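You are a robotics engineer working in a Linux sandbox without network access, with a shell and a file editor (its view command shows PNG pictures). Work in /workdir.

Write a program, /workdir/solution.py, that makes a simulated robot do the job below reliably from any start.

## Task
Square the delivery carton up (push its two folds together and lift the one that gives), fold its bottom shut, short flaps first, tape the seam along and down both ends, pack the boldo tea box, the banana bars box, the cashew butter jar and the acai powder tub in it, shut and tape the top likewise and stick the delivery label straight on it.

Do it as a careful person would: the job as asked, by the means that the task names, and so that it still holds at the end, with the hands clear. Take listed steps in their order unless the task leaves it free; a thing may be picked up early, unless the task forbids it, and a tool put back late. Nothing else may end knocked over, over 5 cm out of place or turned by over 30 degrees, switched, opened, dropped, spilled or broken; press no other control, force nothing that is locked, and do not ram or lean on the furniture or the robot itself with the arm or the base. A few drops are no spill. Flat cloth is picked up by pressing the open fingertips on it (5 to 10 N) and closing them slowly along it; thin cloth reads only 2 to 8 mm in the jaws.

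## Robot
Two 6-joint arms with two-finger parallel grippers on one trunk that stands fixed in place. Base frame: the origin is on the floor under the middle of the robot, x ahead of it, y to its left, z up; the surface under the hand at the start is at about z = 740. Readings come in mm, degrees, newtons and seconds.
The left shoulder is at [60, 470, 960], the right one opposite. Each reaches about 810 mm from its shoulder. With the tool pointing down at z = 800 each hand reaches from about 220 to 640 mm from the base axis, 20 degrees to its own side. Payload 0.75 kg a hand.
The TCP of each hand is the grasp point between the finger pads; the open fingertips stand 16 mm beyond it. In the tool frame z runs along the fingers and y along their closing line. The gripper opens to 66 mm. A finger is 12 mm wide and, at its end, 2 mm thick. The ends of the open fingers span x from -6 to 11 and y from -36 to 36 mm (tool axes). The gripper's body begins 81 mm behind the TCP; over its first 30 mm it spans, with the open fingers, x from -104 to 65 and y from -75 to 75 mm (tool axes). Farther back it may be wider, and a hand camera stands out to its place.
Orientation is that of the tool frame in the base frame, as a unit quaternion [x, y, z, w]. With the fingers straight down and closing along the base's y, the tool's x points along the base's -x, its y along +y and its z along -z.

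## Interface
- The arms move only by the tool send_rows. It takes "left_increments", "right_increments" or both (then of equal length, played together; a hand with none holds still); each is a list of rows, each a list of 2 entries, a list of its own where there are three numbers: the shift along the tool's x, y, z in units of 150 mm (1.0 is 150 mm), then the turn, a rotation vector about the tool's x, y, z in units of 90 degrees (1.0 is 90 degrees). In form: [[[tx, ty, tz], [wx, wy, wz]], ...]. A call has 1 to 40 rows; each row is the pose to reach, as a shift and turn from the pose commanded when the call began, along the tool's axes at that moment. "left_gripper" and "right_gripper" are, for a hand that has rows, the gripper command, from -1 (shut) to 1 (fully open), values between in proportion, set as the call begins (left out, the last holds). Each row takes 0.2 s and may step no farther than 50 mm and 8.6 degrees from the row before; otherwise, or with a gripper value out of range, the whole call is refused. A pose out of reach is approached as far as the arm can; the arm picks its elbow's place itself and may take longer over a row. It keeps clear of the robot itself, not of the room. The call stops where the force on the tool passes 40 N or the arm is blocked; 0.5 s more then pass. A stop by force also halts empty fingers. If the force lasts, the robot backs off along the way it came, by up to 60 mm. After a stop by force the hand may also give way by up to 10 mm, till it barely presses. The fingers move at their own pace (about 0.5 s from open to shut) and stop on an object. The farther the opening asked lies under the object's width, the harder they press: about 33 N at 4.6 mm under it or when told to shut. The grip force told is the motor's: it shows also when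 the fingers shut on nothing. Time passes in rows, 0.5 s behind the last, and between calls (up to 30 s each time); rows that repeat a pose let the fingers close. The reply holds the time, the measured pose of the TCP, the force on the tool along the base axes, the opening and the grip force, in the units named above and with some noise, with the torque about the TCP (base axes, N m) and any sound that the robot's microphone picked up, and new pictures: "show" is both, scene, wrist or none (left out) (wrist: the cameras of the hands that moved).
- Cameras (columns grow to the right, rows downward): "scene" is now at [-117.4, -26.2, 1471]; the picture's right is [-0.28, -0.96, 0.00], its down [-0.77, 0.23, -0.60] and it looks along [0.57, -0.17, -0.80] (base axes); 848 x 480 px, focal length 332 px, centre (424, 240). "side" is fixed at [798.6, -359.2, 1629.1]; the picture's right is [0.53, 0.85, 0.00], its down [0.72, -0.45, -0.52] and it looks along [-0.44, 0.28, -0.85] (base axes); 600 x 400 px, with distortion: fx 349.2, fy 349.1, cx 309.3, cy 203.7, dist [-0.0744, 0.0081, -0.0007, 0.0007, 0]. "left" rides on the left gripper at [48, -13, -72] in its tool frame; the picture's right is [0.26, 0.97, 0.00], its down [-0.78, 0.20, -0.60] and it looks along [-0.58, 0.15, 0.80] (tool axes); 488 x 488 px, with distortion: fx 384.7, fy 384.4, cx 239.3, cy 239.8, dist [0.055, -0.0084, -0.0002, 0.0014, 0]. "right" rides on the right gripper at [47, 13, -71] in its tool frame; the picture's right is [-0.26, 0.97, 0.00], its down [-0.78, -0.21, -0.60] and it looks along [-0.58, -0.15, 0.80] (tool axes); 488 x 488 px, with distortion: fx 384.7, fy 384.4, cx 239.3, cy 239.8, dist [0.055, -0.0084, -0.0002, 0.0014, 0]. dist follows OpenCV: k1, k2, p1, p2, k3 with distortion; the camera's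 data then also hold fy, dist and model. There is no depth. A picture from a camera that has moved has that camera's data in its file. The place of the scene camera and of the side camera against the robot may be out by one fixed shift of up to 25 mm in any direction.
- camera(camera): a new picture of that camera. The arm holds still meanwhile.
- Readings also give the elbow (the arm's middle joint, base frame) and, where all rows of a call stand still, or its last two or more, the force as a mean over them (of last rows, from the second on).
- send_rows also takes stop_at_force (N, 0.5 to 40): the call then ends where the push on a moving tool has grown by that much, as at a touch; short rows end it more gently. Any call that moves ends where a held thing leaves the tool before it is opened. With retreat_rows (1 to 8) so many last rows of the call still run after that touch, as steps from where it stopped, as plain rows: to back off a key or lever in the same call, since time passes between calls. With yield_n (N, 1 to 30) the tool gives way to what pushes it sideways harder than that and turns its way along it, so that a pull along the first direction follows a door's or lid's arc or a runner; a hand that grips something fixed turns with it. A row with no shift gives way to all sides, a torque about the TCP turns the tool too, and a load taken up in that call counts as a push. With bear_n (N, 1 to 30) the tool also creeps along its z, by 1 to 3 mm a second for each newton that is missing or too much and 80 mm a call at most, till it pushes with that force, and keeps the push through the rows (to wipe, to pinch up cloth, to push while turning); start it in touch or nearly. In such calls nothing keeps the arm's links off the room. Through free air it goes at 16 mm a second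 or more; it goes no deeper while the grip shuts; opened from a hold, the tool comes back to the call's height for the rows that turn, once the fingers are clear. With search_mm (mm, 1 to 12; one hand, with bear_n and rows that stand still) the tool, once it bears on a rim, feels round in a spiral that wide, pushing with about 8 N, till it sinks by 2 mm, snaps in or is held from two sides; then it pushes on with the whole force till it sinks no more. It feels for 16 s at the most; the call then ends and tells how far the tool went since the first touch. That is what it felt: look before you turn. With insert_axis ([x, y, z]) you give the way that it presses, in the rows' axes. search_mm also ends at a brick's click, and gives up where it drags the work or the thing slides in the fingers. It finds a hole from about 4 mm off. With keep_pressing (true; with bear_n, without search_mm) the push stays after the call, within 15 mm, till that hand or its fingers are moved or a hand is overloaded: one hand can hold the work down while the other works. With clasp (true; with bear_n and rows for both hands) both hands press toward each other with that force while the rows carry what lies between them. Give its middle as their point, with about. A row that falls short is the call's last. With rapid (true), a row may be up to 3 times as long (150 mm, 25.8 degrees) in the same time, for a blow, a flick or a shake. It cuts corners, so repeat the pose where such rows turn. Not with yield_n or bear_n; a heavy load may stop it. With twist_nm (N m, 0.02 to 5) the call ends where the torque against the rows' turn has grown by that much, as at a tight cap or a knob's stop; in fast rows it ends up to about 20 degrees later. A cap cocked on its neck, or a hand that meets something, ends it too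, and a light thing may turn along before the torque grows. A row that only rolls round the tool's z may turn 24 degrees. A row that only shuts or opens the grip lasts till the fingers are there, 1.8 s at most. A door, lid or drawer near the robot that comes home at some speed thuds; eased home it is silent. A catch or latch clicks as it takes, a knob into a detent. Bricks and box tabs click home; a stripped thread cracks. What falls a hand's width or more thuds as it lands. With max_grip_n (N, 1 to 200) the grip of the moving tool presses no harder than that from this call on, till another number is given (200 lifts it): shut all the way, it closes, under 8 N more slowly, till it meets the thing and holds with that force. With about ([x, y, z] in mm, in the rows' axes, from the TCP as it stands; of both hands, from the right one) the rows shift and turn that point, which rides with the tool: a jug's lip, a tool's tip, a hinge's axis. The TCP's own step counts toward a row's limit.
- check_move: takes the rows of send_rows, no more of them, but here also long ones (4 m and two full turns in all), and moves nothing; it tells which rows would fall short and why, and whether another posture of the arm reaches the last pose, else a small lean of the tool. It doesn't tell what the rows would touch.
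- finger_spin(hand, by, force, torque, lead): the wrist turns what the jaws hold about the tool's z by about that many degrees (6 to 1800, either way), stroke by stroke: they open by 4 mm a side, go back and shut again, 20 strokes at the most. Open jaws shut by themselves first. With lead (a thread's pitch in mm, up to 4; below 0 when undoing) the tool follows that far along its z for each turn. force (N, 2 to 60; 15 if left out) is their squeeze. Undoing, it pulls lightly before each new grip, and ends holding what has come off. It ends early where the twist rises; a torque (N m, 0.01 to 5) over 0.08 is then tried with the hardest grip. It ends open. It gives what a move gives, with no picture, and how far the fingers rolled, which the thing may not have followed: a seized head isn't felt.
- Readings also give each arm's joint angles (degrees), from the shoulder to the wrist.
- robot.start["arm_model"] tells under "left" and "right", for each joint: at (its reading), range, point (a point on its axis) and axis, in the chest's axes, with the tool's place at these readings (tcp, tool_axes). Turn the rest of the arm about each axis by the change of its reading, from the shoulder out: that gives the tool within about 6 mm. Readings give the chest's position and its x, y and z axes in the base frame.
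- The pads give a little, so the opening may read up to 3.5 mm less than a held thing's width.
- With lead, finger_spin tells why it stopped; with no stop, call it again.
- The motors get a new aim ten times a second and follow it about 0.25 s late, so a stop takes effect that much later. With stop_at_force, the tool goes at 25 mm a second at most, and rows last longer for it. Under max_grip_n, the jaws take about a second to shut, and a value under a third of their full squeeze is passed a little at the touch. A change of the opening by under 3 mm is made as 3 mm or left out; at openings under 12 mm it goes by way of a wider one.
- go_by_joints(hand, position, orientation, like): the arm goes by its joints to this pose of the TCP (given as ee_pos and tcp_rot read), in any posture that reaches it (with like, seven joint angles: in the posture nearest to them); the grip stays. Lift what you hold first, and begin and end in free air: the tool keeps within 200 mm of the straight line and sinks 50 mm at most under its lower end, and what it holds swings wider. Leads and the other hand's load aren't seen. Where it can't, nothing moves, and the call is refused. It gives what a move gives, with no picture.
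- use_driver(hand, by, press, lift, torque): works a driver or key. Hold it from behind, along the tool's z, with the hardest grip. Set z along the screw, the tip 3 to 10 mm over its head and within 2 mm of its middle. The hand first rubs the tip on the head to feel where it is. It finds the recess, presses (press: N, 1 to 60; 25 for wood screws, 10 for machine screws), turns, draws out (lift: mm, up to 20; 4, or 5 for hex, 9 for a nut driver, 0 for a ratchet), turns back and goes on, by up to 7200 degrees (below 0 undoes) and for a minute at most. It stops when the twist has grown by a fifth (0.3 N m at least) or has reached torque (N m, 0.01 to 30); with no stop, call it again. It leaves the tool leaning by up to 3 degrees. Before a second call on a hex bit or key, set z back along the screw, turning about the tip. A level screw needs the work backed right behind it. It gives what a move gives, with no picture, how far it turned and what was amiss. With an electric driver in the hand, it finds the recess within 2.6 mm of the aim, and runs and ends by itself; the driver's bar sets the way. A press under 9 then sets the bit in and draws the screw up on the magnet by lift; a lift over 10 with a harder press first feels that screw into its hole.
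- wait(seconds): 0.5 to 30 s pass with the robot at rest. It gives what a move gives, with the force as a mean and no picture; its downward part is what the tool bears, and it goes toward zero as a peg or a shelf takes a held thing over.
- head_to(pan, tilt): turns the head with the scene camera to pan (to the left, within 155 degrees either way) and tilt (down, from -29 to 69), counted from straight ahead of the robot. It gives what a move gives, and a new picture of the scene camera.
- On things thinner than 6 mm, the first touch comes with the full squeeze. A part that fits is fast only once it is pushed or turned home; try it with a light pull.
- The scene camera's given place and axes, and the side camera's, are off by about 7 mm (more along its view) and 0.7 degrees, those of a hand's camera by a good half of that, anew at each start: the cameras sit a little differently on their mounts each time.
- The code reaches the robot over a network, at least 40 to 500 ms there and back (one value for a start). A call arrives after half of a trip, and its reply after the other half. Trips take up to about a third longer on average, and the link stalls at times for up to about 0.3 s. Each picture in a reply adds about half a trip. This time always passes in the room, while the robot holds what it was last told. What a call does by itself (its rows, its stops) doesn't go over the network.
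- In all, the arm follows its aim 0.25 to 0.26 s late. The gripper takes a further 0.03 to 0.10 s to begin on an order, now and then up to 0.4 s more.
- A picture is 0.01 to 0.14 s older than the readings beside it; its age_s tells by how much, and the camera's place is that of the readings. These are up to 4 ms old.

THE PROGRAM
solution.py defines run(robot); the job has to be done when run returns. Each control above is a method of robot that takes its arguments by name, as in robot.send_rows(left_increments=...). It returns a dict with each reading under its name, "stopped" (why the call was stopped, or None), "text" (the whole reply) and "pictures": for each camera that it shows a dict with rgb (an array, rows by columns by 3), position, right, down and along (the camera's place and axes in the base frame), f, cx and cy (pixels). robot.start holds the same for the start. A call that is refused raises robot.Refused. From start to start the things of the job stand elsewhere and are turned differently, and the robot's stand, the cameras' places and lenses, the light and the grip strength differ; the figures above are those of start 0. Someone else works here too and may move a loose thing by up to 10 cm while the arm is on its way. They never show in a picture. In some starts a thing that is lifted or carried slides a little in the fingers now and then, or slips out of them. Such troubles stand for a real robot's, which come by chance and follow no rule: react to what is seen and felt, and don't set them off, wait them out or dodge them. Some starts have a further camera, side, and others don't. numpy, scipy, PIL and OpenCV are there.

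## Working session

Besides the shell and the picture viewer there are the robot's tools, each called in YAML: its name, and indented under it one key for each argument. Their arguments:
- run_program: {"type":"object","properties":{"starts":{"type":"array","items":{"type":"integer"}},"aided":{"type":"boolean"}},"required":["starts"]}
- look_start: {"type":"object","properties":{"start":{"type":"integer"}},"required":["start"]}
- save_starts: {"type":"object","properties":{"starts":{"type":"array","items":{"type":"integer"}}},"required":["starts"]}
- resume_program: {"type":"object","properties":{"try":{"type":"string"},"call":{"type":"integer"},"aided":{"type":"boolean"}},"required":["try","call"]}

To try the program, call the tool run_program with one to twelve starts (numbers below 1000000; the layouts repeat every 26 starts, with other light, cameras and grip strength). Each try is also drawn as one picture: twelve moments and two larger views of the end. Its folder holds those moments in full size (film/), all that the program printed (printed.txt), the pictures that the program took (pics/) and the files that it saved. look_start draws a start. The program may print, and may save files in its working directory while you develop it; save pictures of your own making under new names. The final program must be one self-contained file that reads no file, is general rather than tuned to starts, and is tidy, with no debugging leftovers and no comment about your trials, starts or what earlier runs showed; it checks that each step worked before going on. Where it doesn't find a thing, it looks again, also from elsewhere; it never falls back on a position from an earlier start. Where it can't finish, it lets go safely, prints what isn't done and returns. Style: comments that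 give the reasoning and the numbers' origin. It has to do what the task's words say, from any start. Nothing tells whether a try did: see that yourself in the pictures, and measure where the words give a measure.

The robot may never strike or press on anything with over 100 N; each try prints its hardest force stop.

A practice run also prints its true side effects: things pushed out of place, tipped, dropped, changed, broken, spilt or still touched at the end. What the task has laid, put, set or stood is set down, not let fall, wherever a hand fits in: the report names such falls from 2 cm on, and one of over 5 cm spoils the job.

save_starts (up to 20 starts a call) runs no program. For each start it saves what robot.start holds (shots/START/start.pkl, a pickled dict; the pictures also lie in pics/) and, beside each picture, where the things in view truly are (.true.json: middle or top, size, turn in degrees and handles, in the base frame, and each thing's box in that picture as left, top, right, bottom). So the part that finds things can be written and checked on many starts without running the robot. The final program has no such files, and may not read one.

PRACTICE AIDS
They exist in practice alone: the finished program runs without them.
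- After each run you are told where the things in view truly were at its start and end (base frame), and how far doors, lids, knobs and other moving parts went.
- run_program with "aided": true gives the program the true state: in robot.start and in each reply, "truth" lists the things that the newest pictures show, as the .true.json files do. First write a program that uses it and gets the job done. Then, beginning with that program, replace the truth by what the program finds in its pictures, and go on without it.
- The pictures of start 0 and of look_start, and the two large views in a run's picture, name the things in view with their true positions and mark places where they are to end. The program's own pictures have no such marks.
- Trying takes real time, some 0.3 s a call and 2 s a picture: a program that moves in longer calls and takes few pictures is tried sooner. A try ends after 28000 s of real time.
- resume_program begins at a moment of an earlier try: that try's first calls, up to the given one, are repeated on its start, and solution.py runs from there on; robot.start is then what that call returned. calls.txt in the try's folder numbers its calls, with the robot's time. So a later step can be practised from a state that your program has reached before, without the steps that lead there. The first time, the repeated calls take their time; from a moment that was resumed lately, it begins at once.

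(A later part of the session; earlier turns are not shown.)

```bash
cd /workdir && cat src/60_job.py | sed -n 380,715p
```

```text
    def shut(self):
        """Fold the upper flaps in, the short ones first. The long ones spring half open, but keep those down."""
        carton = self.carton
        self.steer(*FOLDING, 30 if self.sprung[LEFT] else 18)
        hold = None if self.sprung[LEFT] else self.fold_short_flaps()
        if not self.sprung[RIGHT]:
            left = self.choose("left", fold_left_ways(), carton, WIDE, (carton,))
            self.travel(left)
            self.do("down near", left)
            self.sprung = 88, 52, 88, 0
            if hold:
                self.do("away", hold)
            self.see_flaps(90, 90, 90, 0)
            right = self.choose("right", fold_right_ways(), carton, 36, (carton,))
            self.travel(right)
            self.do("near", right)
            self.settle("right")
            self.do("tip lean flat", left, right)
            self.sprung = 88, 52, 88, 52
            self.call("wait", seconds=4)
            self.do("away", left, right)
        self.park(*HANDS)
        self.see_flaps(*self.sprung)
        views = self.look("scene")
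        for side in SIDES:
            self.scan(carton, views, 4 + side, (self.sprung[side], 0))
        if 0 in carton.state[4:8]:
            self.sprung = self.sprung[FAR], carton.state[4 + LEFT], self.sprung[NEAR], carton.state[4 + RIGHT]
            raise Trouble("a flap still stands up")

    # -- taping
    def gun_home(self):
        """The way toward the right shoulder, in the lying gun's axes."""
        return unit((SHOULDER["right"] - self.gun.state[:3]) * (1, 1, 0)) @ self.gun.pose[1]

    def gun_lifts(self):
        """The lifts that keep the gun clear of other things, and the elbow bent under its weight."""
        gun, others = self.gun, self.obstacles((self.gun, "table"))
        room = min(10, gap_between(filling(gun.parts), others) - 3)
        for lift in gun_lifts(self.gun_home()):
            poses = [compose(gun.pose, pose) for pose in lift[1:]]
            swept = np.vstack([filling(placed(gun_shape(), compose(pose, inverse(GUN_GRASP)))) for pose in poses])
            if max(stretch("right", pose) for pose in poses) < 545 and gap_between(swept, others) > room:
                yield lift

    def gun_pick(self):
        ways = (dict(over=leg(shifted(lift[0], 75 * Z)), down=leg(lift[0], pace=20), up=leg(*lift[1:], pace=16))
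                for lift in self.gun_lifts() if not self.gun.state[4])
        return self.choose("right", ways, self.gun, 45, (self.gun, "table"))

    def right_gun(self):
        """A gun that has fallen wrong side up or awry is hoisted by its tail and laid down in its place."""
        gun = self.gun
        self.take(self.choose("right", hoist_ways(gun.state[4], self.gun_home()), gun, 45, (gun,)), HANDLE, 200, GUN_KG)
        self.held["right"] = gun, GUN_HANGING
        self.put_gun_back()
        self.find(gun)

    def take_gun(self):
        if not possible(self.gun_pick):
            self.right_gun()
        self.take(self.gun_pick(), HANDLE, 200, GUN_KG)
        self.held["right"] = self.gun, inverse(GUN_GRASP)

    def check_gun(self):
        """Measure how the gun sits in the fingers; it slips mostly by turning about the line between the pads."""
        gun, grip = self.held["right"]
        pose, doubt = compose(self.pose("right"), grip), vec(3, 1, 3, 1, 4, 1)
        seen = self.look("scene"), self.screens(gun), mark_step(gun)

        def shape(x):
            return placed(gun_shape(), compose(pose, (x[:3], turn(x[3:]))))

        def score(x):
            return match(seen[0], shape(x), *seen[1:])[0]
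        guesses = (vec(slid, 0, 0, 0, swung, 0) for slid, swung in options((0, 12), (0, 4, 8, -4)))
        x = max((fit(shape, guess, doubt, *seen) for guess in guesses), key=lambda x: score(x) - abs(x[0]) / 400)
        if score(x) < SURE:
            raise Trouble("the tape gun has slipped in the fingers")
        self.held["right"] = gun, compose(grip, (x[:3], turn(x[3:])))

    def put_gun_back(self):
        if self.held["right"][1] is GUN_HANGING:
            return self.set_down(self.choose("right", lower_ways(self.gun_place), None, 45, ("table",), least=0))
        ways = (dict(over=leg(lift[-1]), down=leg(*lift[-2::-1], pace=14), up=leg(shifted(lift[0], 75 * Z), pace=25))
                for lift in self.gun_lifts())
        self.set_down(self.choose("right", ways, self.gun, 45, ("table",), least=0))

    def taping(self, firmer=0):
        pried = 3.3 * max(0, self.opening("right") - HANDLE)  # the jaws part by 0.3 mm a degree
        return tape_legs(self.held["right"][1], self.carton.state[2], self.now["right_gripper_force"], firmer, pried)

    def roll(self, names, firmer=0):
        """Go along legs of the taping; tells whether tape came off the roll, which is heard about once a second."""
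        before = len(self.heard)
        for name in names.split():
            self.do(name, Way("right", self.taping(firmer), self.carton))
        return "rip" in self.heard[before:]

    def gun_has_slid(self, by):
        self.held["right"] = self.gun, compose(self.held["right"][1], (by * X, np.eye(3)))

    def tape_far_end(self):
        """Start the strip on the far wall and bring it onto the seam; tells whether it took."""
        self.roll("behind")
        self.settle("right")
        firmer = next((firmer for firmer in FIRMER if self.roll("stick", firmer)), None)
        self.heard = []
        self.roll("climb ease", firmer or 0)
        for _ in range(3):
            self.roll("mount")
            if norm(self.miss("right")[:2]) < 6:
                break
            self.gun_has_slid(7)  # it has caught on the edge, so it hangs lower than was thought
        return self.roll("begin") and firmer is not None

    def tape_seam(self):
        """Run on to the near edge. The height of the hand meanwhile shows whether the gun has slid in the jaws."""
        self.roll("run")
        p, R = compose(self.pose("right"), self.held["right"][1])
        high = (p + R @ ROLLER)[2] - (self.carton.state[2] + BOARD + ROLLER_R)
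        self.gun_has_slid(high if abs(high) > 4 else 0)
        self.roll("edge dip")

    def tape_near_end(self):
        """Run the strip down the near wall and cut it; tells whether it came there unbroken."""
        self.roll("dismount touch")
        farther = self.miss("right") @ self.carton.pose[1][:, 0]
        self.gun_has_slid(-farther if farther > 3 else 0)
        firmer = next((firmer for firmer in FIRMER if self.roll("lean upper", firmer) or "snap" in self.heard), 0)
        unbroken, self.heard = "snap" not in self.heard, []
        self.roll("lower", firmer)
        for cut in range(5):
            if self.heard[-1:] != ["snap"]:
                self.roll(f"cut{cut}")
        self.roll("away")
        return unbroken

    def see_strip(self):
        """Correct the carton's place by the strip on its top, which shows best between the hands."""
        def strip(state):
            return placed([block(BOARD * Z, (2 * END, TAPE_WIDTH, 0.2))], (state[:3], rot_z(state[3])))
        carton = self.carton
        carton.state[:4] = fit(strip, carton.state[:4], vec(6, 6, 0, 3), self.look("scene"),
                               self.screens(carton), 8, (12, 8, 4))

    def strip_shows(self):
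        """Whether the seam and 42 mm of the near wall are redder than the card beside them; tape adds 0.45 or more."""
        view, = self.look("scene")
        line = np.r_[np.linspace((100, 0, BOARD), (-100, 0, BOARD), 12), np.linspace((-END, 0, -12), (-END, 0, -39), 5)]
        p, R = self.carton.pose
        left, on, right = (look_up(view.tones, view.project(p + (line + y * Y) @ R.T))[:, 1] for y in (54, 0, -54))
        return (on - (left + right) / 2).min() > 0.25

    def tape(self):
        """Hold the long flaps down and run one strip from the far wall over the seam down the near wall."""
        carton = self.carton
        if not (self.unbroken and self.strip_shows()):
            self.unbroken = False
            self.steer(*FOLDING, 30)
            hold = self.plan("left", hold_shut_ways(), carton, WIDE, (carton, "right"))
            self.park("right")
            self.reach(hold)
            self.do("near press", hold)
            if self.miss("left")[2] > 8:
                raise Trouble("the flaps do not shut")
            self.see_flaps(90, 90, 90, 90)
            self.find(self.gun)
            self.take_gun()
            self.travel(self.choose("right", [self.taping()], carton, None, (carton, "left", "stand"), least=-10))
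            self.check_gun()
            far = self.tape_far_end()
            self.do("away", hold)  # from here on the roller keeps the flaps down
            self.park("left")
            self.tape_seam()
            self.sprung = (90,) * 4
            possible(self.follow, carton, 36)  # the gun may have nudged it, and so may the left hand
            down = self.choose("left", hold_down_ways(), carton, WIDE, (carton,))
            self.travel(down)
            self.do("press", down)
            self.see_strip()
            self.unbroken = self.tape_near_end() and far
            self.do("away", down)
            self.park("left")
            self.put_gun_back()
            self.follow(carton, 40)
        if not (self.unbroken and self.strip_shows()):
            raise Trouble("the tape did not take from end to end")
        self.unbroken = False

    # -- packing
    def turn_over(self):
        """Clasp the carton between both hands and turn it onto its bottom."""
        carton = self.carton
        if carton.state[8]:
            return self.follow(carton, 40)
        self.steer(*FOLDING, 60)
        skip = (carton, *HANDS)
        for y, yaw, sense in options((0, -40, 40, -80, 80), (0, 15, -15, 30), (1, -1)):
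            goal = self.station(TURNED[0] + y, TURNED[1] + yaw, self.top + BOARD + HIGH)
            path = turn_over_path(carton, goal, sense)
            swept = np.vstack([filling(placed(carton_parts((90,) * 4, 0, 90), pose)) for _, pose in path])
            try:
                if gap_between(swept, self.fixtures()) > 10:
                    ways = [self.plan(hand, clasp_ways(path, hand), None, WIDE, skip) for hand in HANDS]
                    break
            except Trouble:
                pass
        else:
            raise Cramped("the hands have no room to turn the carton over")
        self.clasp(ways, swept)
        carton.state, self.sprung = np.r_[goal, 0, 0, 0, 0, 90], (0,) * 4
        self.park(*HANDS)
        self.follow(carton, 40)

    def packing_pick(self, good, least=4):
        berth = fitted(self.berths[good], good)
        return self.choose("right", pick_ways(good, "right", berth.lean, berth.depth, berth.ahead, (-90,)),
                           good, good.opening, (good, "left"), least=least)

    def pack(self, good):
        """The right hand lowers a good into the carton; the left one first brings it within its reach."""
        carton = self.carton
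        if good not in self.loose_goods:
            return
        self.steer(*PACKING)
        for _ in range(3):
            if not possible(self.packing_pick, good):
                self.park("right")
                if not self.bring(good, "left", "right", lambda: self.packing_pick(good, 10)):
                    way = self.plan("left", itertools.chain(*shift_picks(good, "left")), good, good.opening, (good,))
                    self.make_room(self.swept(way), but=good)
        self.take(self.packing_pick(good), good.size[1] - 2, good.squeeze, 0.1)
        way = self.choose("right", [berth_legs(good, fitted(self.berths[good], good))], carton, None, (carton,))
        self.reach(way)
        self.do("near", way)
        self.settle("right")
        self.do("down", way)
        if self.miss("right")[2] > 10 or abs(self.opening("right") - good.size[1]) > 9:
            self.do("up away", way)
            raise Trouble(f"the {good.name} has not reached the carton's floor")
        self.let_go("right", min(WIDE, good.size[1] + 10))
        self.things.remove(good)
        self.loose_goods.remove(good)
        self.do("up away", way)
        self.follow(carton)

    # -- the label
    def take_label(self):
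        """Pinch the label's end and lift it off the feeder."""
        label, carton = self.label, self.carton
        self.park(*HANDS)
        self.follow(self.feeder, STRAY)
        self.steer(*FOLDING, 60)
        label.state = np.r_[compose(self.feeder.pose, (LABEL_AT, np.eye(3)))[0], self.feeder.state[3]]
        self.follow(label, 50)
        pick = self.choose("left", label_pick_ways(), label, 24, (self.feeder,))
        # Putting it back would spoil it, so both hands must have room to stick it on.
        self.choose("left", label_lay_ways(pick.legs["down"].poses[0][1]), carton, 0, (carton,))
        self.choose("right", label_press_ways(), carton, 46, (carton, "left"))
        self.reach(pick)
        self.do("down", pick)
        self.grip(left=0)
        self.do("up", pick)
        self.held["left"] = self.hanging_label, inverse(pick.legs["down"].poses[0])

    def stick_label(self):
        """The left hand lays the label on. The right one holds it while those fingers peel off, and presses it on."""
        carton, label, lay = self.carton, self.label, None
        if not self.labelled:
            if "left" not in self.held:
                self.take_label()
            lay = self.choose("left", label_lay_ways(self.held["left"][1][1].T), carton, None, (carton,))
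            self.reach(lay)
            if paint(self.look("scene")[0], placed(self.load("left"), self.pose("left")))[0] < 0.25:
                del self.held["left"]
                raise Trouble("the label has not come along")
            self.do("lay", lay)
            del self.held["left"]
            self.labelled = True
        press = self.choose("right", label_press_ways(), carton, 46, (carton, "left"))
        self.travel(press)
        self.do("press", press)
        if lay:
            self.grip(left=14)
            self.do("peel away", lay)
            self.park("left")
        self.do(" ".join(list(press.legs)[2:]), press)
        self.park(*HANDS)
        self.follow(carton, 40)
        label.state = np.r_[compose(carton.pose, (LABEL_PLACE + BOARD * Z, np.eye(3)))[0], carton.state[3]]
        self.follow(label, 30)
        if abs(label.state[3] - carton.state[3]) > 8:
            raise Trouble("the label is not straight")

    def recover(self):
        """Get the hands free and clear, and see afresh where everything is."""
        self.withdraw()
        for hand, (thing, _) in list(self.held.items()):
            if thing is self.gun:
                self.put_gun_back()
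            elif thing in self.berths:
                self.put_back(hand, "table")
        if self.gun_place is not None:  # else the survey is still to be made
            self.carton.state[4:4 + len(self.sprung)] = self.sprung
            possible(self.find, *self.things)  # what is not found now fails the step that needs it

    def give_up(self):
        self.recover()
        if "left" in self.held:
            self.hanging_label.state = self.label.state
            self.put_back("left", self.feeder)
        self.park(*HANDS)

    def stages(self):
        packing = [(f"pack the {good.name}", lambda good=good: self.pack(good)) for good in self.berths]
        return [("find the things", self.survey), ("square the carton up", self.square),
                ("stand it bottom up", self.stand_up), ("shut the bottom", self.shut), ("tape the bottom", self.tape),
                ("turn the carton over", self.turn_over), *packing,
                ("shut the top", self.shut), ("tape the top", self.tape), ("stick the label on", self.stick_label)]


def run(robot):
    job = Job(robot)
    stages = job.stages()
    while stages and len(job.troubles) < GOES:
        try:
            if job.troubles:
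                job.recover()
            stages[0][1]()
            stages, job.troubles = stages[1:], []
        except (Trouble, ValueError) as why:  # the latter where a picture shows too little for a fit
            job.troubles.append(why)
    if stages:
        possible(job.give_up)
        print(f"Gave up, as {job.troubles[-1]}. Not done: " + "; ".join(name for name, _ in stages) + ".")
```

```bash
cd /workdir && cat src/25_room.py; cat mk.sh; cat dev/dbg.py
```

```text
# ------------------------------------------------------------- keeping clear
def hand_spheres():
    """Spheres that fill the hand as the scene camera shows it: x, y, z, radius, and the finger's side."""
    spheres = []
    for side, z in itertools.product((-1, 1), np.arange(14, -78, -9)):
        wide, thick = min(5 + 0.31 * (TIP - z), 27), min(2 + 0.41 * (TIP - z), 27)
        r = min(thick / 2, 7)
        spheres += [(x * (wide - r), side * (thick - r), z, r, side) for x in (-1, 0, 1)]
    spheres += [(x, y, -88, 13, 0) for x in (-15, 15) for y in np.linspace(-66, 66, 9)]  # the rail
    spheres += [(-15, 0, -122, 34, 0), (-55, 0, -125, 18, 0), (-90, 0, -118, 28, 0)]     # motor and bracket
    spheres += [(52, y, -84, 15, 0) for y in (-12, 12)] + [(0, 0, -160, 35, 0)]          # camera and wrist
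    return np.array(spheres)


HAND_SPHERES = hand_spheres()
# The robot's own stand, as pictures and check_move bound it: a slab and the arms' feet.
STAND = [block((0, 0, 806), (360, 1220, 72), tag="stand"), *(drum((*at[:2], 875), 85, 70) for at in SHOULDER.values())]
ROOMY = 20.0  # a gap that covers the errors of sight and of the soft joints in fast moves
HEAVY = 0.3   # kg; of the things carried only the tape gun weighs more


def arm_spheres(hand, q, opening):
    (p, R), _, points = chain(hand, q)
    links = np.vstack([np.linspace(points[3], points[2], 9), np.linspace(points[2], points[1], 6)[1:-1]])
    inhand = HAND_SPHERES[:, :3] + HAND_SPHERES[:, 4:] * Y * opening / 2
    return np.vstack([np.c_[p + inhand @ R.T, HAND_SPHERES[:, 3]],
                      np.c_[links, np.full(len(links), 38.0)]])


def gap_of_spheres(a, b):
    return (cdist(a[:, :3], b[:, :3]) - a[:, 3:] - b[:, 3]).min()


def rows_between(hand, a, b):
    """Joint angles, a row each, along the straight line in joint space from a to b."""
    poses = [forward(hand, a + (b - a) * t) for t in np.linspace(0, 1, 7)]
    rows = max(np.abs(b - a).max() / ROW_JOINT, *(
        6 * max(norm(v[0] - u[0]) / ROW_MM, norm(turn_of(u[1].T @ v[1])) / ROW_DEG) for u, v in zip(poses, poses[1:])))
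    return list(np.linspace(a, b, int(rows) + 2)[1:])


def options(*lists):
    """Every choice of one from each list, those from the lists' heads first."""
    picks = sorted(itertools.product(*(range(len(one)) for one in lists)), key=sum)
    return [[one[k] for one, k in zip(lists, pick)] for pick in picks]


Leg = namedtuple("Leg", "poses pace push")
Stand = namedtuple("Stand", "hand start opening", defaults=(None,))  # a posture to travel to


def leg(*poses, pace=10, push=(0, 0, 0)):
    """Poses to pass at so many mm a row, with a push of so many N; friction takes 4 tenths of that."""
    return Leg(poses, pace, vec(*push))


class Way:
    """A hand's legs by name. Given in a thing's frame, they follow it when it is seen elsewhere."""

    def __init__(self, hand, legs, thing=None, opening=None, bend=1):
        self.hand, self.legs, self.thing, self.opening, self.bend = hand, legs, thing, opening, bend
        self.offset = np.zeros(3)  # what a touch has shown the thing to be off by

    @property
    def frame(self):
        return shifted(self.thing.pose if self.thing else (np.zeros(3), np.eye(3)), self.offset)

    def poses(self, *names):
        frame = self.frame
        return [compose(frame, pose) for name in names or self.legs for pose in self.legs[name].poses]

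    @property
    def start(self):
        q = posture(self.hand, self.poses()[0], self.bend)
        if q is None:
            raise Trouble(f"the work has moved out of the {self.hand} hand's reach")
        return q


class Thing:
    """Something on the table. Its state: its place, its yaw, and the angles that its shape takes.

    yaws: the range that its yaw is sought in; loose: by how much each of the angles may be off;
    guesses: quite other sets of angles that it may have taken since it was last seen.
    """

    def __init__(self, name, shape, yaws=(-180, 180), loose=(), guesses=()):
        self.name, self.shape, self.yaws, self.loose, self.guesses, self.state = name, shape, yaws, loose, guesses, None

    def at(self, state):
        return placed(self.shape(*state[4:]), (state[:3], rot_z(state[3])))

    @property
    def parts(self):
        return self.at(self.state)

    @property
    def pose(self):
        return self.state[:3].copy(), rot_z(self.state[3])

    def allows(self, state, planning):
        """What some planning would give with the thing in another state; None if it would fail."""
        before, self.state = self.state, state
        plan, self.state = possible(planning), before
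        return plan


class Room(Rig):
    """The robot among the things that it knows of."""

    def __init__(self, robot):
        super().__init__(robot)
        self.top = TABLE  # the table's height as the calibrated cameras and arms have it
        self.things = []
        self.held = {}    # by hand, the thing that it carries and that thing's pose in the tool frame
        self.dice = np.random.default_rng(0)

    def obstacles(self, skip=()):
        """All parts round the arms but the things, and the parts with the tags, that are to be skipped."""
        parts = [block((700, 0, self.top - 50), (1800, 3000, 100), tag="table"), *STAND]
        parts += [part for thing in self.things if thing not in skip for part in thing.parts]
        return [part for part in parts if part.tag not in skip]

    def load(self, hand):
        thing, grip = self.held[hand]
        return placed(thing.shape(), grip)

    def body(self, hand, opening=None):
        """A function that gives the spheres of an arm and its load in a posture."""
        opening = self.opening(hand) if opening is None else opening
        load = filling(self.load(hand)) if hand in self.held else np.zeros((0, 4))

        def spheres(q):
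            p, R = forward(hand, q)
            return np.vstack([arm_spheres(hand, q, opening), np.c_[p + load[:, :3] @ R.T, load[:, 3]]])
        return spheres

    def gauge(self, hand, opening=None, skip=()):
        """A function that tells a posture's gap to the things and the other arm."""
        parts, body = self.obstacles(skip), self.body(hand, opening)
        others = [self.body(other)(self.arms[other].q) for other in HANDS if other not in (hand, *skip)]

        def gap(q):
            spheres = body(q)
            return min([gap_between(spheres, parts)] + [gap_of_spheres(spheres, other) for other in others])
        return gap

    def ease(self, hand, q):
        """How far a posture is on the safe side of some limits for what the hand carries, in like measure.

        With the elbow straighter than this, friction reads as a force that stops the arm. With the tool
        steeper, the pads' friction no longer bears the gun's nose. The shoulder stalls at 11.4 N m.
        """
        load = self.arms[hand].load
        if load < HEAVY:
            return vec(q[2] - 48)
        lean, shoulder = acos(abs(forward(hand, q)[1][2, 2])), weight_torques(hand, q, load)[1]
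        return vec(q[2] - 62, (lean - 62) / 4, 5 * (10 - shoulder))

    def track(self, way):
        return np.array(self.tracks({way.hand: way.poses()}, 25, {way.hand: way.start})[way.hand])

    def swept(self, way):
        return np.vstack(list(map(self.body(way.hand, way.opening), self.track(way))))

    def judge(self, way, gap):
        """The least gap along a way, and how awkward its postures are."""
        try:
            track = self.track(way)
        except Trouble:
            return -np.inf, 0
        straight = max(0, 30 - np.abs(track[:, 4]).min()) + max(0, 55 - track[:, 2].min())
        twisted = max(0, np.abs(track[:, [3, 5]]).max() - 155)
        far = np.abs(track[0] - self.arms[way.hand].q).max()
        return min(map(gap, track)), 0.3 * (straight + twisted) + 0.02 * far

    def choose(self, hand, ways, thing=None, opening=None, skip=(), least=3.0, enough=12.0):
        """Of several sets of legs that would do, the Way with most room; the earlier, the better liked."""
        best, best_score, gauge, good = None, -np.inf, self.gauge(hand, opening, skip), 0
        for rank, legs in enumerate(ways):
            if best_score > enough - 0.3 * rank or good >= 8:
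                break
            for bend in (1, -1):
                way = Way(hand, legs, thing, opening, bend)
                # Some reach is kept in hand for what a closer look will change.
                if all(stretch(hand, pose) < STRETCH - 6 and posture(hand, pose, bend) is not None
                       for pose in way.poses()):
                    gap, awkward = self.judge(way, gauge)
                    score = min(gap, enough) - awkward - 0.3 * rank
                    good += gap >= least
                    if gap >= least and score > best_score:
                        best, best_score = way, score
        if best is None:
            raise Cramped(f"the {hand} hand has no room or reach for its next move")
        return best

    def route(self, hand, goal, opening, slack=0):
        """Rows to a posture: the shortest chain of free joint moves by way of poses above and behind both ends."""
        ends = [self.arms[hand].q, goal]
        gap = self.gauge(hand, max(opening, self.opening(hand)))
        tight = [(forward(hand, q)[0], gap(q)) for q in ends]
        ease = np.minimum(-slack, np.minimum(*(self.ease(hand, q) - 0.5 for q in ends)))

        def easy(q):
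            return np.all(self.ease(hand, q) >= ease)

        def free(q):
            # An end may lie close to things; the gap has to grow from there.
            p = forward(hand, q)[0]
            return easy(q) and gap(q) >= min(ROOMY, *(g - 2 + 0.12 * norm(p - at) for at, g in tight))

        def passable(a, b):
            steps = 2 + int(np.abs(b - a) @ vec(11, 11, 8, 3, 4, 2) / 25)  # mm a degree, each joint
            return all(map(free, self.dice.permutation(np.linspace(a, b, steps))))

        nodes = list(ends)
        for q, back, up in itertools.product(ends, (0, 50, 130), (0, 50, 130, 250)):
            p, R = forward(hand, q)
            nodes.append(posture(hand, (p - back * R[:, 2] + up * Z, R), q[4]) if back or up else None)
        drawn = ends[0] + np.outer(self.dice.random(600), goal - ends[0])
        drawn += self.dice.normal(vec(0, -15, 0, 0, 0, 0), vec(20, 20, 20, 40, 25, 25), drawn.shape)
        drawn = np.clip(drawn, LOWEST + 10, HIGHEST - 10)
        nodes += itertools.islice(filter(easy, drawn), 120)
        if ends[0][4] * goal[4] < 0:
            straight = itertools.islice(filter(easy, drawn[::-1] * (1, 1, 1, 1, 0, 1)), 60)
            nodes += [np.r_[q[:4], bend, q[5]] for q in straight for bend in (-BENT - 2, BENT + 2)]
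        nodes = np.array(ends + [q for q in nodes[2:] if q is not None and abs(q[4]) >= BENT and free(q)])
        scaled = nodes * vec(2, 2, 1.7, 1, 1, 1)
        cost, passed = cdist(scaled, scaled) + 5, set()
        # The wrist goes over to its other side only by a short step of that joint alone.
        rest = np.delete(nodes, 4, 1)
        cost[(np.outer(nodes[:, 4], nodes[:, 4]) < 0) & (cdist(rest, rest) > 0)] = np.inf
        cost[(np.outer(nodes[:, 4], nodes[:, 4]) < -(BENT + 3) ** 2)] = np.inf
        for _ in range(800):
            length, before = dijkstra(cost, indices=1, return_predecessors=True)
            if np.isinf(length[0]):
                break
            path = [0]
            while path[-1] != 1:
                path.append(before[path[-1]])
            for a, b in zip(path, path[1:]):
                if (a, b) not in passed and not passable(nodes[a], nodes[b]):
                    cost[a, b] = cost[b, a] = np.inf
                    break
                passed.add((a, b))
            else:
                rows = [q for a, b in zip(path, path[1:]) for q in rows_between(hand, nodes[a], nodes[b])]
                return [q for q in rows if abs(q[4]) >= BENT]
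        if slack < 4:
            return self.route(hand, goal, opening, slack + 1.4)
        raise Cramped(f"the {hand} arm finds no free way")

    def travel(self, *ways):
        """Take the hands through free air to where their ways begin, together where they keep apart."""
        tracks = {way.hand: self.route(way.hand, way.start, way.opening or 0) for way in ways}
        grip = {way.hand: way.opening for way in ways if way.opening is not None}
        rows = max(3, *map(len, tracks.values()))
        tracks = {hand: track + track[-1:] * (rows - len(track)) for hand, track in tracks.items()}
        over = [hand for hand, track in tracks.items() if track[-1][4] * self.arms[hand].q[4] < 0]
        if len(ways) == 2:
            bodies = [map(self.body(hand, WIDE), track) for hand, track in tracks.items()]
            if over or min(map(gap_of_spheres, *bodies)) < ROOMY:
                for way in ways:
                    self.travel(way)
                return
        for hand in over:
            row = next(k for k, q in enumerate(tracks[hand]) if q[4] * self.arms[hand].q[4] < 0)
            self.play({hand: tracks[hand][:row] or [self.arms[hand].q]}, grip)
            tracks[hand] = tracks[hand][row:]
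            self.swing(hand, tracks[hand][0])
        self.play(tracks, grip)

    def do(self, names, *ways):
        """Go along the named legs, one after the other, the hands in step."""
        for name in names.split():
            poses = {way.hand: way.poses(name) or [self.arms[way.hand].aim] for way in ways}
            count = max(map(len, poses.values()))
            self.move({hand: some + some[-1:] * (count - len(some)) for hand, some in poses.items()},
                      min(way.legs[name].pace for way in ways),
                      push={way.hand: way.frame[1] @ way.legs[name].push for way in ways})

    def park(self, *hands):
        """Raise arms over their own shoulders' line, where they hide nothing and are in no one's way."""
        stands = [Stand(hand, np.r_[0, -25, 95, self.arms[hand].q[3:]]) for hand in hands]
        stands = [stand for stand in stands if np.abs(stand.start - self.arms[stand.hand].q).max() > 5]
        if stands:
            self.travel(*stands)


#!/bin/sh
# [UPTO=n] [SNAP=0] [LIMIT=s] mk.sh [runs/X/ckN.pkl ...] : development build of solution.py
cd /workdir; cat src/*.py dev/dbg.py $EXTRA > solution.py; echo "UPTO,SNAP,LIMIT=${UPTO:-99},${SNAP:-1},${LIMIT:-6000}" >> solution.py
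if [ -n "$1" ]; then python3 -c "
import base64,zlib,pickle,sys
B=[open(f,'rb').read() for f in sys.argv[1:]]; open('solution.py','a').write('RESUME=%r\n'%base64.b64encode(zlib.compress(pickle.dumps(B)))); print('resume at calls',[pickle.loads(b)[1] for b in B])" "$@"; fi
python3 -m py_compile solution.py


# ================= development only
import os,pickle,signal,sys,threading,time,base64,zlib,traceback,io
np.set_printoptions(precision=1, suppress=True, linewidth=170)
DRY=globals().get('DRY',False); T0=time.time(); CALLS=[0]; RIG=[]; TRUTH={}; FRESH={}
def watchdog(seconds):
    def bite():
        threading.Event().wait(seconds); log('WATCHDOG'); os._exit(3)
    threading.Thread(target=bite,daemon=True).start(); signal.alarm(int(seconds)+30)
def log(*a):
    with open('log.txt','a') as f: _print(*a,file=f)
_print=print
def print(*a): log('PRINT',*a)
def dump(*a):
    if not DRY:
        with open('trace.pkl','ab') as f: pickle.dump((CALLS[0],)+a,f)
def I(v): return str(np.round(v).astype(int).tolist()).replace(' ','')
def tsum():
    T={n.replace('delivery carton','C').strip():t for n,t in FRESH.items()}; s=''
    if 'C' in T: s+='C%s y%d t%d '%(I(T['C']['centre']),T['C']['yaw'],T['C']['tilt'])
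    for w in('left','right'):
        if 'C %s wall'%w in T: s+='W%d '%(T['C %s wall'%w]['now']); break
    for e in('bottom','top'):
        a=[(str(int(T['C %s %s flap'%(w,e)]['now'])) if 'C %s %s flap'%(w,e) in T else '?') for w in('left','right','front','back')]
        if set(a)-{'?','0'}: s+=e[0].upper()+':'+','.join(a)+' '
    return s
def patch(cls):
    def deco(f):
        old=getattr(cls,f.__name__); setattr(cls,f.__name__,lambda self,*a,**k:f(old,self,*a,**k))
    return deco
class Dev:
  @patch(Rig)
  def call(old,self,name,**a):
    try: r=old(self,name,**a)
    except self.robot.Refused as e: log('  ! refused',name,str(e)[:300]); raise
    CALLS[0]+=1
    odd=[l for l in r['text'].split('\n') if l and not l.startswith(('left_','right_','time_s','chest','head pan','taken','left joints allow','right joints allow'))]
    if odd or r['stopped']: log('  !',CALLS[0],name,odd,r['stopped'])
    if r.get('truth'):
        FRESH.clear(); FRESH.update({t['name']:t for t in r['truth']}); TRUTH.update(FRESH); dump('truth',dict(FRESH))
    if 'time_s' in r: dump('read',r['time_s'],{h:dict(q=self.arms[h].q,pose=self.pose(h),F=r[h+'_ft_force'],M=r[h+'_moment'],o=self.opening(h)) for h in HANDS})
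    return r
  @patch(Bench)
  def shoot(old,self,camera):
    v=old(self,camera); v.id=CALLS[0]; dump('view',camera,v.joints,v.openings); return v
  @patch(Bench)
  def calibrate(old,self):
    r=old(self); dump('cal',self.errors,self.whites); log('  zeros',[a.zero for a in self.arms.values()]); return r
  @patch(Bench)
  def refit(old,self,thing,views,*a,**k):
    dump('refit',thing.name,[v.id for v in views],freeze(self)); s=thing.state.copy(); ok=old(self,thing,views,*a,**k)
    dump('fitted',thing.name,thing.state.copy(),ok)
    if not DRY: log('    see',thing.name,[v.id for v in views][:3],'%.2f'%match(views,thing.parts,self.screens(thing),mark_step(thing))[0],I(thing.state),'d'+I(thing.state-s) if ok else 'NO')
    return ok
  @patch(Job)
  def check_gun(old,self,hand='right'):
    g=self.held[hand][1]; dump('grip',hand,freeze(self)); r=old(self); d=compose(inverse(g),self.held[hand][1]); log('    grip',d[0],turn_of(d[1])); return r
  @patch(Room)
  def do(old,self,names,*ways):
    for n in names.split():
        old(self,n,*ways); FRESH.clear()
        if SNAP and not DRY and n not in('over','near'): self.shoot('scene')
        if not DRY: log('  #%d t%.0f %s'%(CALLS[0],self.now['time_s'],n),*['%s m%s F%s o%.0f'%(w.hand[0].upper(),I(w.frame[1].T@self.miss(w.hand)),I(w.frame[1].T@self.now[w.hand+'_ft_force']),self.opening(w.hand)) for w in ways],tsum())
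  @patch(Room)
  def route(old,self,hand,goal,opening,slack=0):
    if slack: log('    SLACK',hand,slack)
    return old(self,hand,goal,opening,slack)
  @patch(Room)
  def choose(old,self,hand,ways,thing=None,opening=None,skip=(),**k):
    seen=[]; t=time.time()
    def spy():
        for w in ways: seen.append(w); yield w
    try: w=old(self,hand,spy(),thing,opening,skip,**k)
    except Trouble:
        LAST[:]=self,hand,seen,thing,thing and thing.state.copy(),opening,skip; raise
    log('    chose',hand[0].upper(),list(w.legs)[1:3],[i for i,v in enumerate(seen) if v is w.legs],'gap %.0f'%self.judge(w,self.gauge(hand,opening,skip))[0],I(w.start)); return w
LAST=[]
def why():
    self,hand,ways,thing,state,opening,skip=LAST; g=self.gauge(hand,opening,skip)
    if thing: thing.state=state
    W=[w for legs in ways for b in(1,-1) for w in [Way(hand,legs,thing,opening,b)] if all(posture(hand,p,b) is not None for p in w.poses())]
    J=[self.judge(w,g)[0] for w in W]; log('  WHY',hand,ways and list(ways[0]),len(W),'reachable of',len(ways),np.round(sorted(J)[-6:]))
    if J and max(J)>-1e9:
        w=W[int(np.argmax(J))]; S=self.swept(w); log('    [',*[n+I([g(posture(hand,p,w.bend)) for p in w.poses(n)]) for n in w.legs])
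        log('   ',{n:round(v) for n,v in [(t.name,gap_between(S,t.parts)) for t in self.things if t not in skip]+[('table',gap_between(S,self.obstacles()[:1])),('stand',gap_between(S,STAND))]+[(h,gap_of_spheres(S,self.body(h)(self.arms[h].q))) for h in HANDS if h!=hand] if v<12})
    elif ways:
        w=Way(hand,ways[0],thing)
        for b in(1,-1): log('   ',[(n,round(norm(p[0]-p[1][:,2]*HAND-SHOULDER[hand]))) if posture(hand,p,b) is None else I(posture(hand,p,b)[3:]) for n in w.legs for p in w.poses(n)])
def freeze(job):
    things={t.name:t for t in [job.table,job.carton,job.gun,job.feeder,job.leaflet,job.label,job.hanging_label,*job.berths]}
    class P(pickle.Pickler):
        def persistent_id(s,o):
            if isinstance(o,Thing): return 'T'+o.name
            if callable(o) and globals().get(getattr(o,'__name__',None)) is o and getattr(o,'__module__',None)==__name__: return 'G'+o.__name__
    f=io.BytesIO()
    P(f).dump(({k:v for k,v in vars(job).items() if k not in('robot','now','berths','dice')},{n:{k:v for k,v in vars(t).items() if getattr(v,'__name__','')!='<lambda>'} for n,t in things.items()},{k:v for k,v in job.now.items() if k.startswith(HANDS)}))
    return f.getvalue()
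def thaw(job,b,now=False):
    things={t.name:t for t in [job.table,job.carton,job.gun,job.feeder,job.leaflet,job.label,job.hanging_label,*job.berths]}
    class U(pickle.Unpickler):
        def persistent_load(s,i): return things.get(i[1:],job.table) if i[0]=='T' else globals()[i[1:]]
    a,b,c=U(io.BytesIO(b)).load(); vars(job).update(a)
    for n,d in b.items(): vars(things[n]).update(d)
    if now: job.now=c
def trace_back():
    L=traceback.format_exc(chain=False).splitlines(); log('  EXC',L[-1][:300],'<',' < '.join(l.split(', in ')[-1]+':'+l.split('line ')[1].split(',')[0] for l in L[::-1] if l.startswith('  File') and 'lambda' not in l))
    if 'no room or reach' in L[-1] and LAST: why()
class Done(BaseException): pass
class Dev2:
  @patch(Job)
  def recover(old,job):
    if DRY and not os.environ.get('REC') or globals().get('ONCE'): raise Done
    log('  RECOVER')
    try: old(job)
    except Exception: trace_back(); raise
  @patch(Job)
  def stages(old,job):
    RIG[:]=[job]; first=0
    if 'RESUME' in globals():
        first,CALLS[0],b=min(map(pickle.loads,pickle.loads(zlib.decompress(base64.b64decode(RESUME)))),key=lambda c:thaw(job,c[2],True) or sum(norm(vec(*job.now[h+'_joint angles'])-job.robot.start[h+'_joint angles']) for h in HANDS))
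        thaw(job,b); job.now=job.robot.start
    def wrapped(k,name,stage):
        def go():
            if k>=UPTO: raise Done
            log('== %d %s #%d t%.0f real %.0f'%(k,name,CALLS[0],job.now['time_s'],time.time()-T0))
            if not os.path.exists('ck%d.pkl'%k): pickle.dump((k,CALLS[0],freeze(job)),open('ck%d.pkl'%k,'wb'))
            try: stage()
            except Exception: trace_back(); raise
        return name,go
    return [wrapped(k,*s) for k,s in enumerate(old(job))][first:]
_run=run
def run(robot):
    watchdog(LIMIT)
    try: _run(robot)
    except Done: pass
    except Trouble: pass
    except Exception: trace_back()
    log('END #%d t%.0f real %.0f'%(CALLS[0],RIG[0].now['time_s'],time.time()-T0))
    open('end.pkl','wb').write(freeze(RIG[0]))
    if not DRY:
        for c in('scene','left','right'): RIG[0].shoot(c)
        robot.head_to(pan=150,tilt=0)
```

View /workdir/runs/091_start84/film.png

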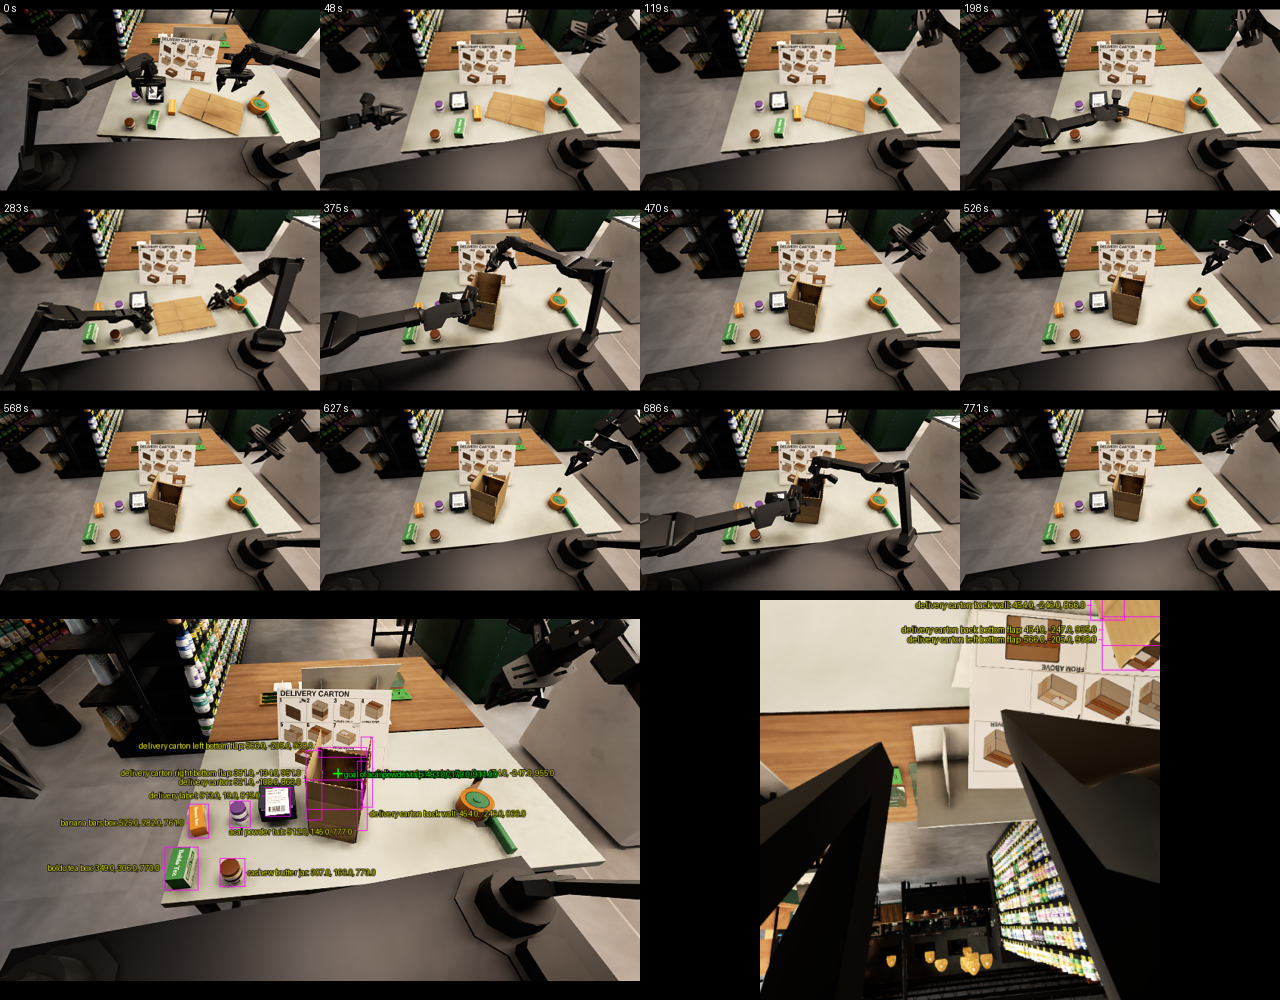

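```bash
cd /workdir
UPTO=5 SNAP=1 LIMIT=1300 ./mk.sh && cat src/20_rig.py | sed -n 1,208p
```

```text
# -------------------------------------------------------------------- motion
# How the soft joints miss their aim, fitted to aimed and read joint angles:
# degrees per N m of weight, and the lag by friction, which grows with the
# weight at the shoulder.
SAG = vec(0, 0.16, 0.08, 0.65, 0.27, 0)
LAG = vec(0.14, 0.14, 0.42, 0.25, 0.28, 0.2)
LAG_PER_NM = vec(0, 0.095, 0, 0, 0, 0)
GIVE = vec(0.45, 0.13, 0.13, 0.4, 0.6, 0)  # degrees per N m, from pressing on a table
ROW_MM, ROW_DEG, ROW_JOINT = 45.0, 7.6, 14.0  # a row's limits, less room for that correction
WIDE = 66.0
ASTRAY = 25.0  # in free air no hand misses its aim by that much, unless the robot has dropped its command


def pose_in(reply, hand):
    return vec(*reply[hand + "_ee_pos"]), Rotation.from_quat(reply[hand + "_tcp_rot"]).as_matrix()


def split_rows(start, rows):
    """Rows, each a pose for every hand, with more put in where a step is too long."""
    split = [start]
    for row in rows:
        legs = list(zip(split[-1], row))
        parts = 1 + int(max(max(norm(b[0] - a[0]) / 49.5, norm(turn_of(a[1].T @ b[1])) / 8.4) for a, b in legs))
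        split += [[between(a, b, (k + 1) / parts) for a, b in legs] for k in range(parts)]
    return split[1:]


def giving(hand, q, push):
    """The degrees by which the joints give way under a push of the tool."""
    (p, _), axes, points = chain(hand, q)
    return GIVE * (np.cross(p - points, push) * axes).sum(1) / 1000


class Arm:
    """One arm's aim, and the command that brings the soft joints there."""

    def __init__(self, hand):
        self.hand = hand
        self.zero = np.zeros(6)  # true joint angles less their readings
        self.way = np.zeros(6)   # which way each joint last moved
        self.trim = np.zeros(6)  # what settling has added to the aim
        self.load = 0.0          # kg in the hand
        self.push = np.zeros(3)  # N that the tool is to press with
        self.q = None            # the joint angles aimed at
        self.sent = None         # the pose that the robot holds as commanded

    @property
    def aim(self):
        return forward(self.hand, self.q)

    def command(self, q):
        self.way = np.clip(self.way + (q - self.q) / 0.2, -1, 1)
        self.trim = self.trim * np.exp(-np.abs(q - self.q).max() / 60)  # it holds for one posture only
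        self.q = q
        torques = weight_torques(self.hand, q, self.load)
        lag = (LAG + LAG_PER_NM * np.abs(torques)) * self.way
        return q + self.trim - self.zero - SAG * torques + lag + giving(self.hand, q, self.push)


class Rig:
    """The robot, moved by true poses in the base frame."""

    def __init__(self, robot):
        self.robot = robot
        self.now = robot.start
        self.arms = {hand: Arm(hand) for hand in HANDS}
        self.heard = []

    def call(self, name, **arguments):
        reply = getattr(self.robot, name)(**arguments)
        if "time_s" in reply:
            self.now = reply
        for line in re.findall(r"heard: (.*)", reply["text"]):
            self.heard += re.findall(r"\w+", line)
        return reply

    def read_joints(self, hand):
        return np.delete(vec(*self.now[hand + "_joint angles"]), 2)

    def read_pose(self, hand):
        return pose_in(self.now, hand)

    def joints(self, hand):
        return self.read_joints(hand) + self.arms[hand].zero

    def pose(self, hand):
        """Where the TCP truly is. The read pose is finer than the rounded joint angles."""
        (p, R), (p0, R0) = forward(hand, self.joints(hand)), forward(hand, self.read_joints(hand))
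        read = self.read_pose(hand)
        return read[0] + p - p0, R @ R0.T @ read[1]

    def miss(self, hand):
        return self.pose(hand)[0] - self.arms[hand].aim[0]

    def opening(self, hand):
        return self.now[hand + "_opening"]

    def swing(self, hand, q):
        """Go to a posture by the robot's own joint move, which also crosses a straight wrist."""
        arm = self.arms[hand]
        if arm.q is None:
            arm.q = self.joints(hand)
        before = arm.q, arm.way, arm.trim
        arm.trim, arm.push = np.zeros(6), np.zeros(3)
        command = arm.command(q)
        p, R = forward(hand, command)
        try:
            reply = self.call("go_by_joints", hand=hand, position=p.tolist(),
                              orientation=Rotation.from_matrix(R).as_quat().tolist(),
                              like=np.insert(command, 2, 0).tolist())
        except self.robot.Refused as why:
            arm.q, arm.way, arm.trim = before
            raise Trouble(f"the {hand} arm refuses a joint move: {why}")
        arm.sent = p, R
        if reply["stopped"]:
            self.lose_track(reply["stopped"])

    def lose_track(self, why):
        """After a stop the robot takes the measured poses as the commanded ones."""
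        for hand, arm in self.arms.items():
            arm.q, arm.sent, arm.trim = self.joints(hand), self.read_pose(hand), np.zeros(6)
        raise Trouble(f"a move was stopped: {why}")

    def play(self, tracks, grip=None, push=None, **options):
        """Send tracks of joint angles, a row each. By hand: grip, openings in mm; push, forces in N."""
        for hand in tracks:
            self.arms[hand].push = (push or {}).get(hand, np.zeros(3))
        rows = [[forward(hand, self.arms[hand].command(q)) for hand, q in zip(tracks, step)]
                for step in zip(*tracks.values())]
        for _ in range(len(rows) // 20 + 8):
            rows = split_rows([self.arms[hand].sent for hand in tracks], rows)
            arguments = dict(options)
            for hand, poses in zip(tracks, zip(*rows[:40])):
                p0, R0 = self.arms[hand].sent
                arguments[hand + "_increments"] = [
                    [(R0.T @ (p - p0) / 150).tolist(), (turn_of(R0.T @ R) / 90).tolist()] for p, R in poses]
                if grip and hand in grip:
                    arguments[hand + "_gripper"] = float(2 * grip[hand] / WIDE - 1)
            try:
                reply, done = self.call("send_rows", **arguments), 40
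            except self.robot.Refused as why:
                for hand in tracks:
                    self.arms[hand].q = self.joints(hand)
                raise Trouble(f"a move was refused: {why}")
            for hand, pose in zip(tracks, rows[:40][-1]):
                self.arms[hand].sent = self.read_pose(hand) if reply["stopped"] else pose
            # A board that touches both open fingers counts as held, and the call ends when it leaves one.
            loss = re.search(r"row (\d+) \((\w+) hand\): the held thing left", reply["stopped"] or "")
            if loss and not self.arms[loss[2]].load:
                done = max(0, int(loss[1]) - 2)
            elif reply["stopped"] or "out of reach" in reply["text"]:
                self.lose_track(reply["stopped"] or "a row fell short")
            rows = rows[done:]
            if not rows:
                return reply
        self.lose_track("something keeps catching in the fingers")

    def tracks(self, ways, pace=ROW_MM, start=None):
        """Joint angles along straight lines through each hand's poses, the hands in step."""
        q = {hand: (start or {}).get(hand, self.arms[hand].q) for hand in ways}
        tracks = {hand: [] for hand in ways}
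        for leg in range(len(next(iter(ways.values())))):
            ends = {hand: (forward(hand, q[hand]), ways[hand][leg]) for hand in ways}
            rows = max(max(norm(b[0] - a[0]) / pace, norm(turn_of(a[1].T @ b[1])) / ROW_DEG)
                       for a, b in ends.values())
            step = 1 / max(1, np.ceil(rows - 1e-6))
            done = 0.0
            while done < 1 - 1e-6:
                # Near a straight wrist the forearm spins fast, so the row is cut down.
                for share in (1, 0.5, 0.25, 0.12):
                    t = min(1.0, done + step * share)
                    new = {hand: posture(hand, between(*ends[hand], t), q[hand][4]) for hand in ways}
                    if all(new[hand] is not None and np.abs(new[hand] - q[hand]).max() < ROW_JOINT
                           for hand in ways):
                        break
                else:
                    raise Trouble("out of reach: " + ", ".join(
                        f"{hand} {ends[hand][1][0].round()} from {q[hand].round()}" for hand in ways))
                q, done = new, t
                for hand in ways:
                    tracks[hand].append(q[hand])
        return tracks

    def move(self, ways, pace=ROW_MM, grip=None, push=None):
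        """Move each hand through its list of poses; pace is in mm a row."""
        return self.play(self.tracks(ways, pace), grip, push)

    def grip(self, rows=3, force=200, **openings):
        """Set openings. The rows give a late gripper time: 0.5 s to begin and 0.5 s to shut."""
        return self.play({hand: [self.arms[hand].q] * rows for hand in openings}, openings, max_grip_n=force)

    def settle(self, *hands, within=1.5):
        """Correct what the joints still miss their aim by. Only for a hand in free air."""
        for _ in range(2):
            off = [hand for hand in hands if norm(self.miss(hand)) > within]
            if not off:
                return
            if max(norm(self.miss(hand)) for hand in off) > ASTRAY:
                raise Trouble("an arm is not where it was sent")
            for hand in off:
                arm = self.arms[hand]
                error = np.clip(arm.q - self.joints(hand), -1.5, 1.5)
                error[np.abs(error) < 0.12] = 0
                arm.trim = arm.trim + error
                arm.way = np.where(error != 0, np.sign(error), arm.way)
            self.play({hand: [self.arms[hand].q] for hand in off})
```

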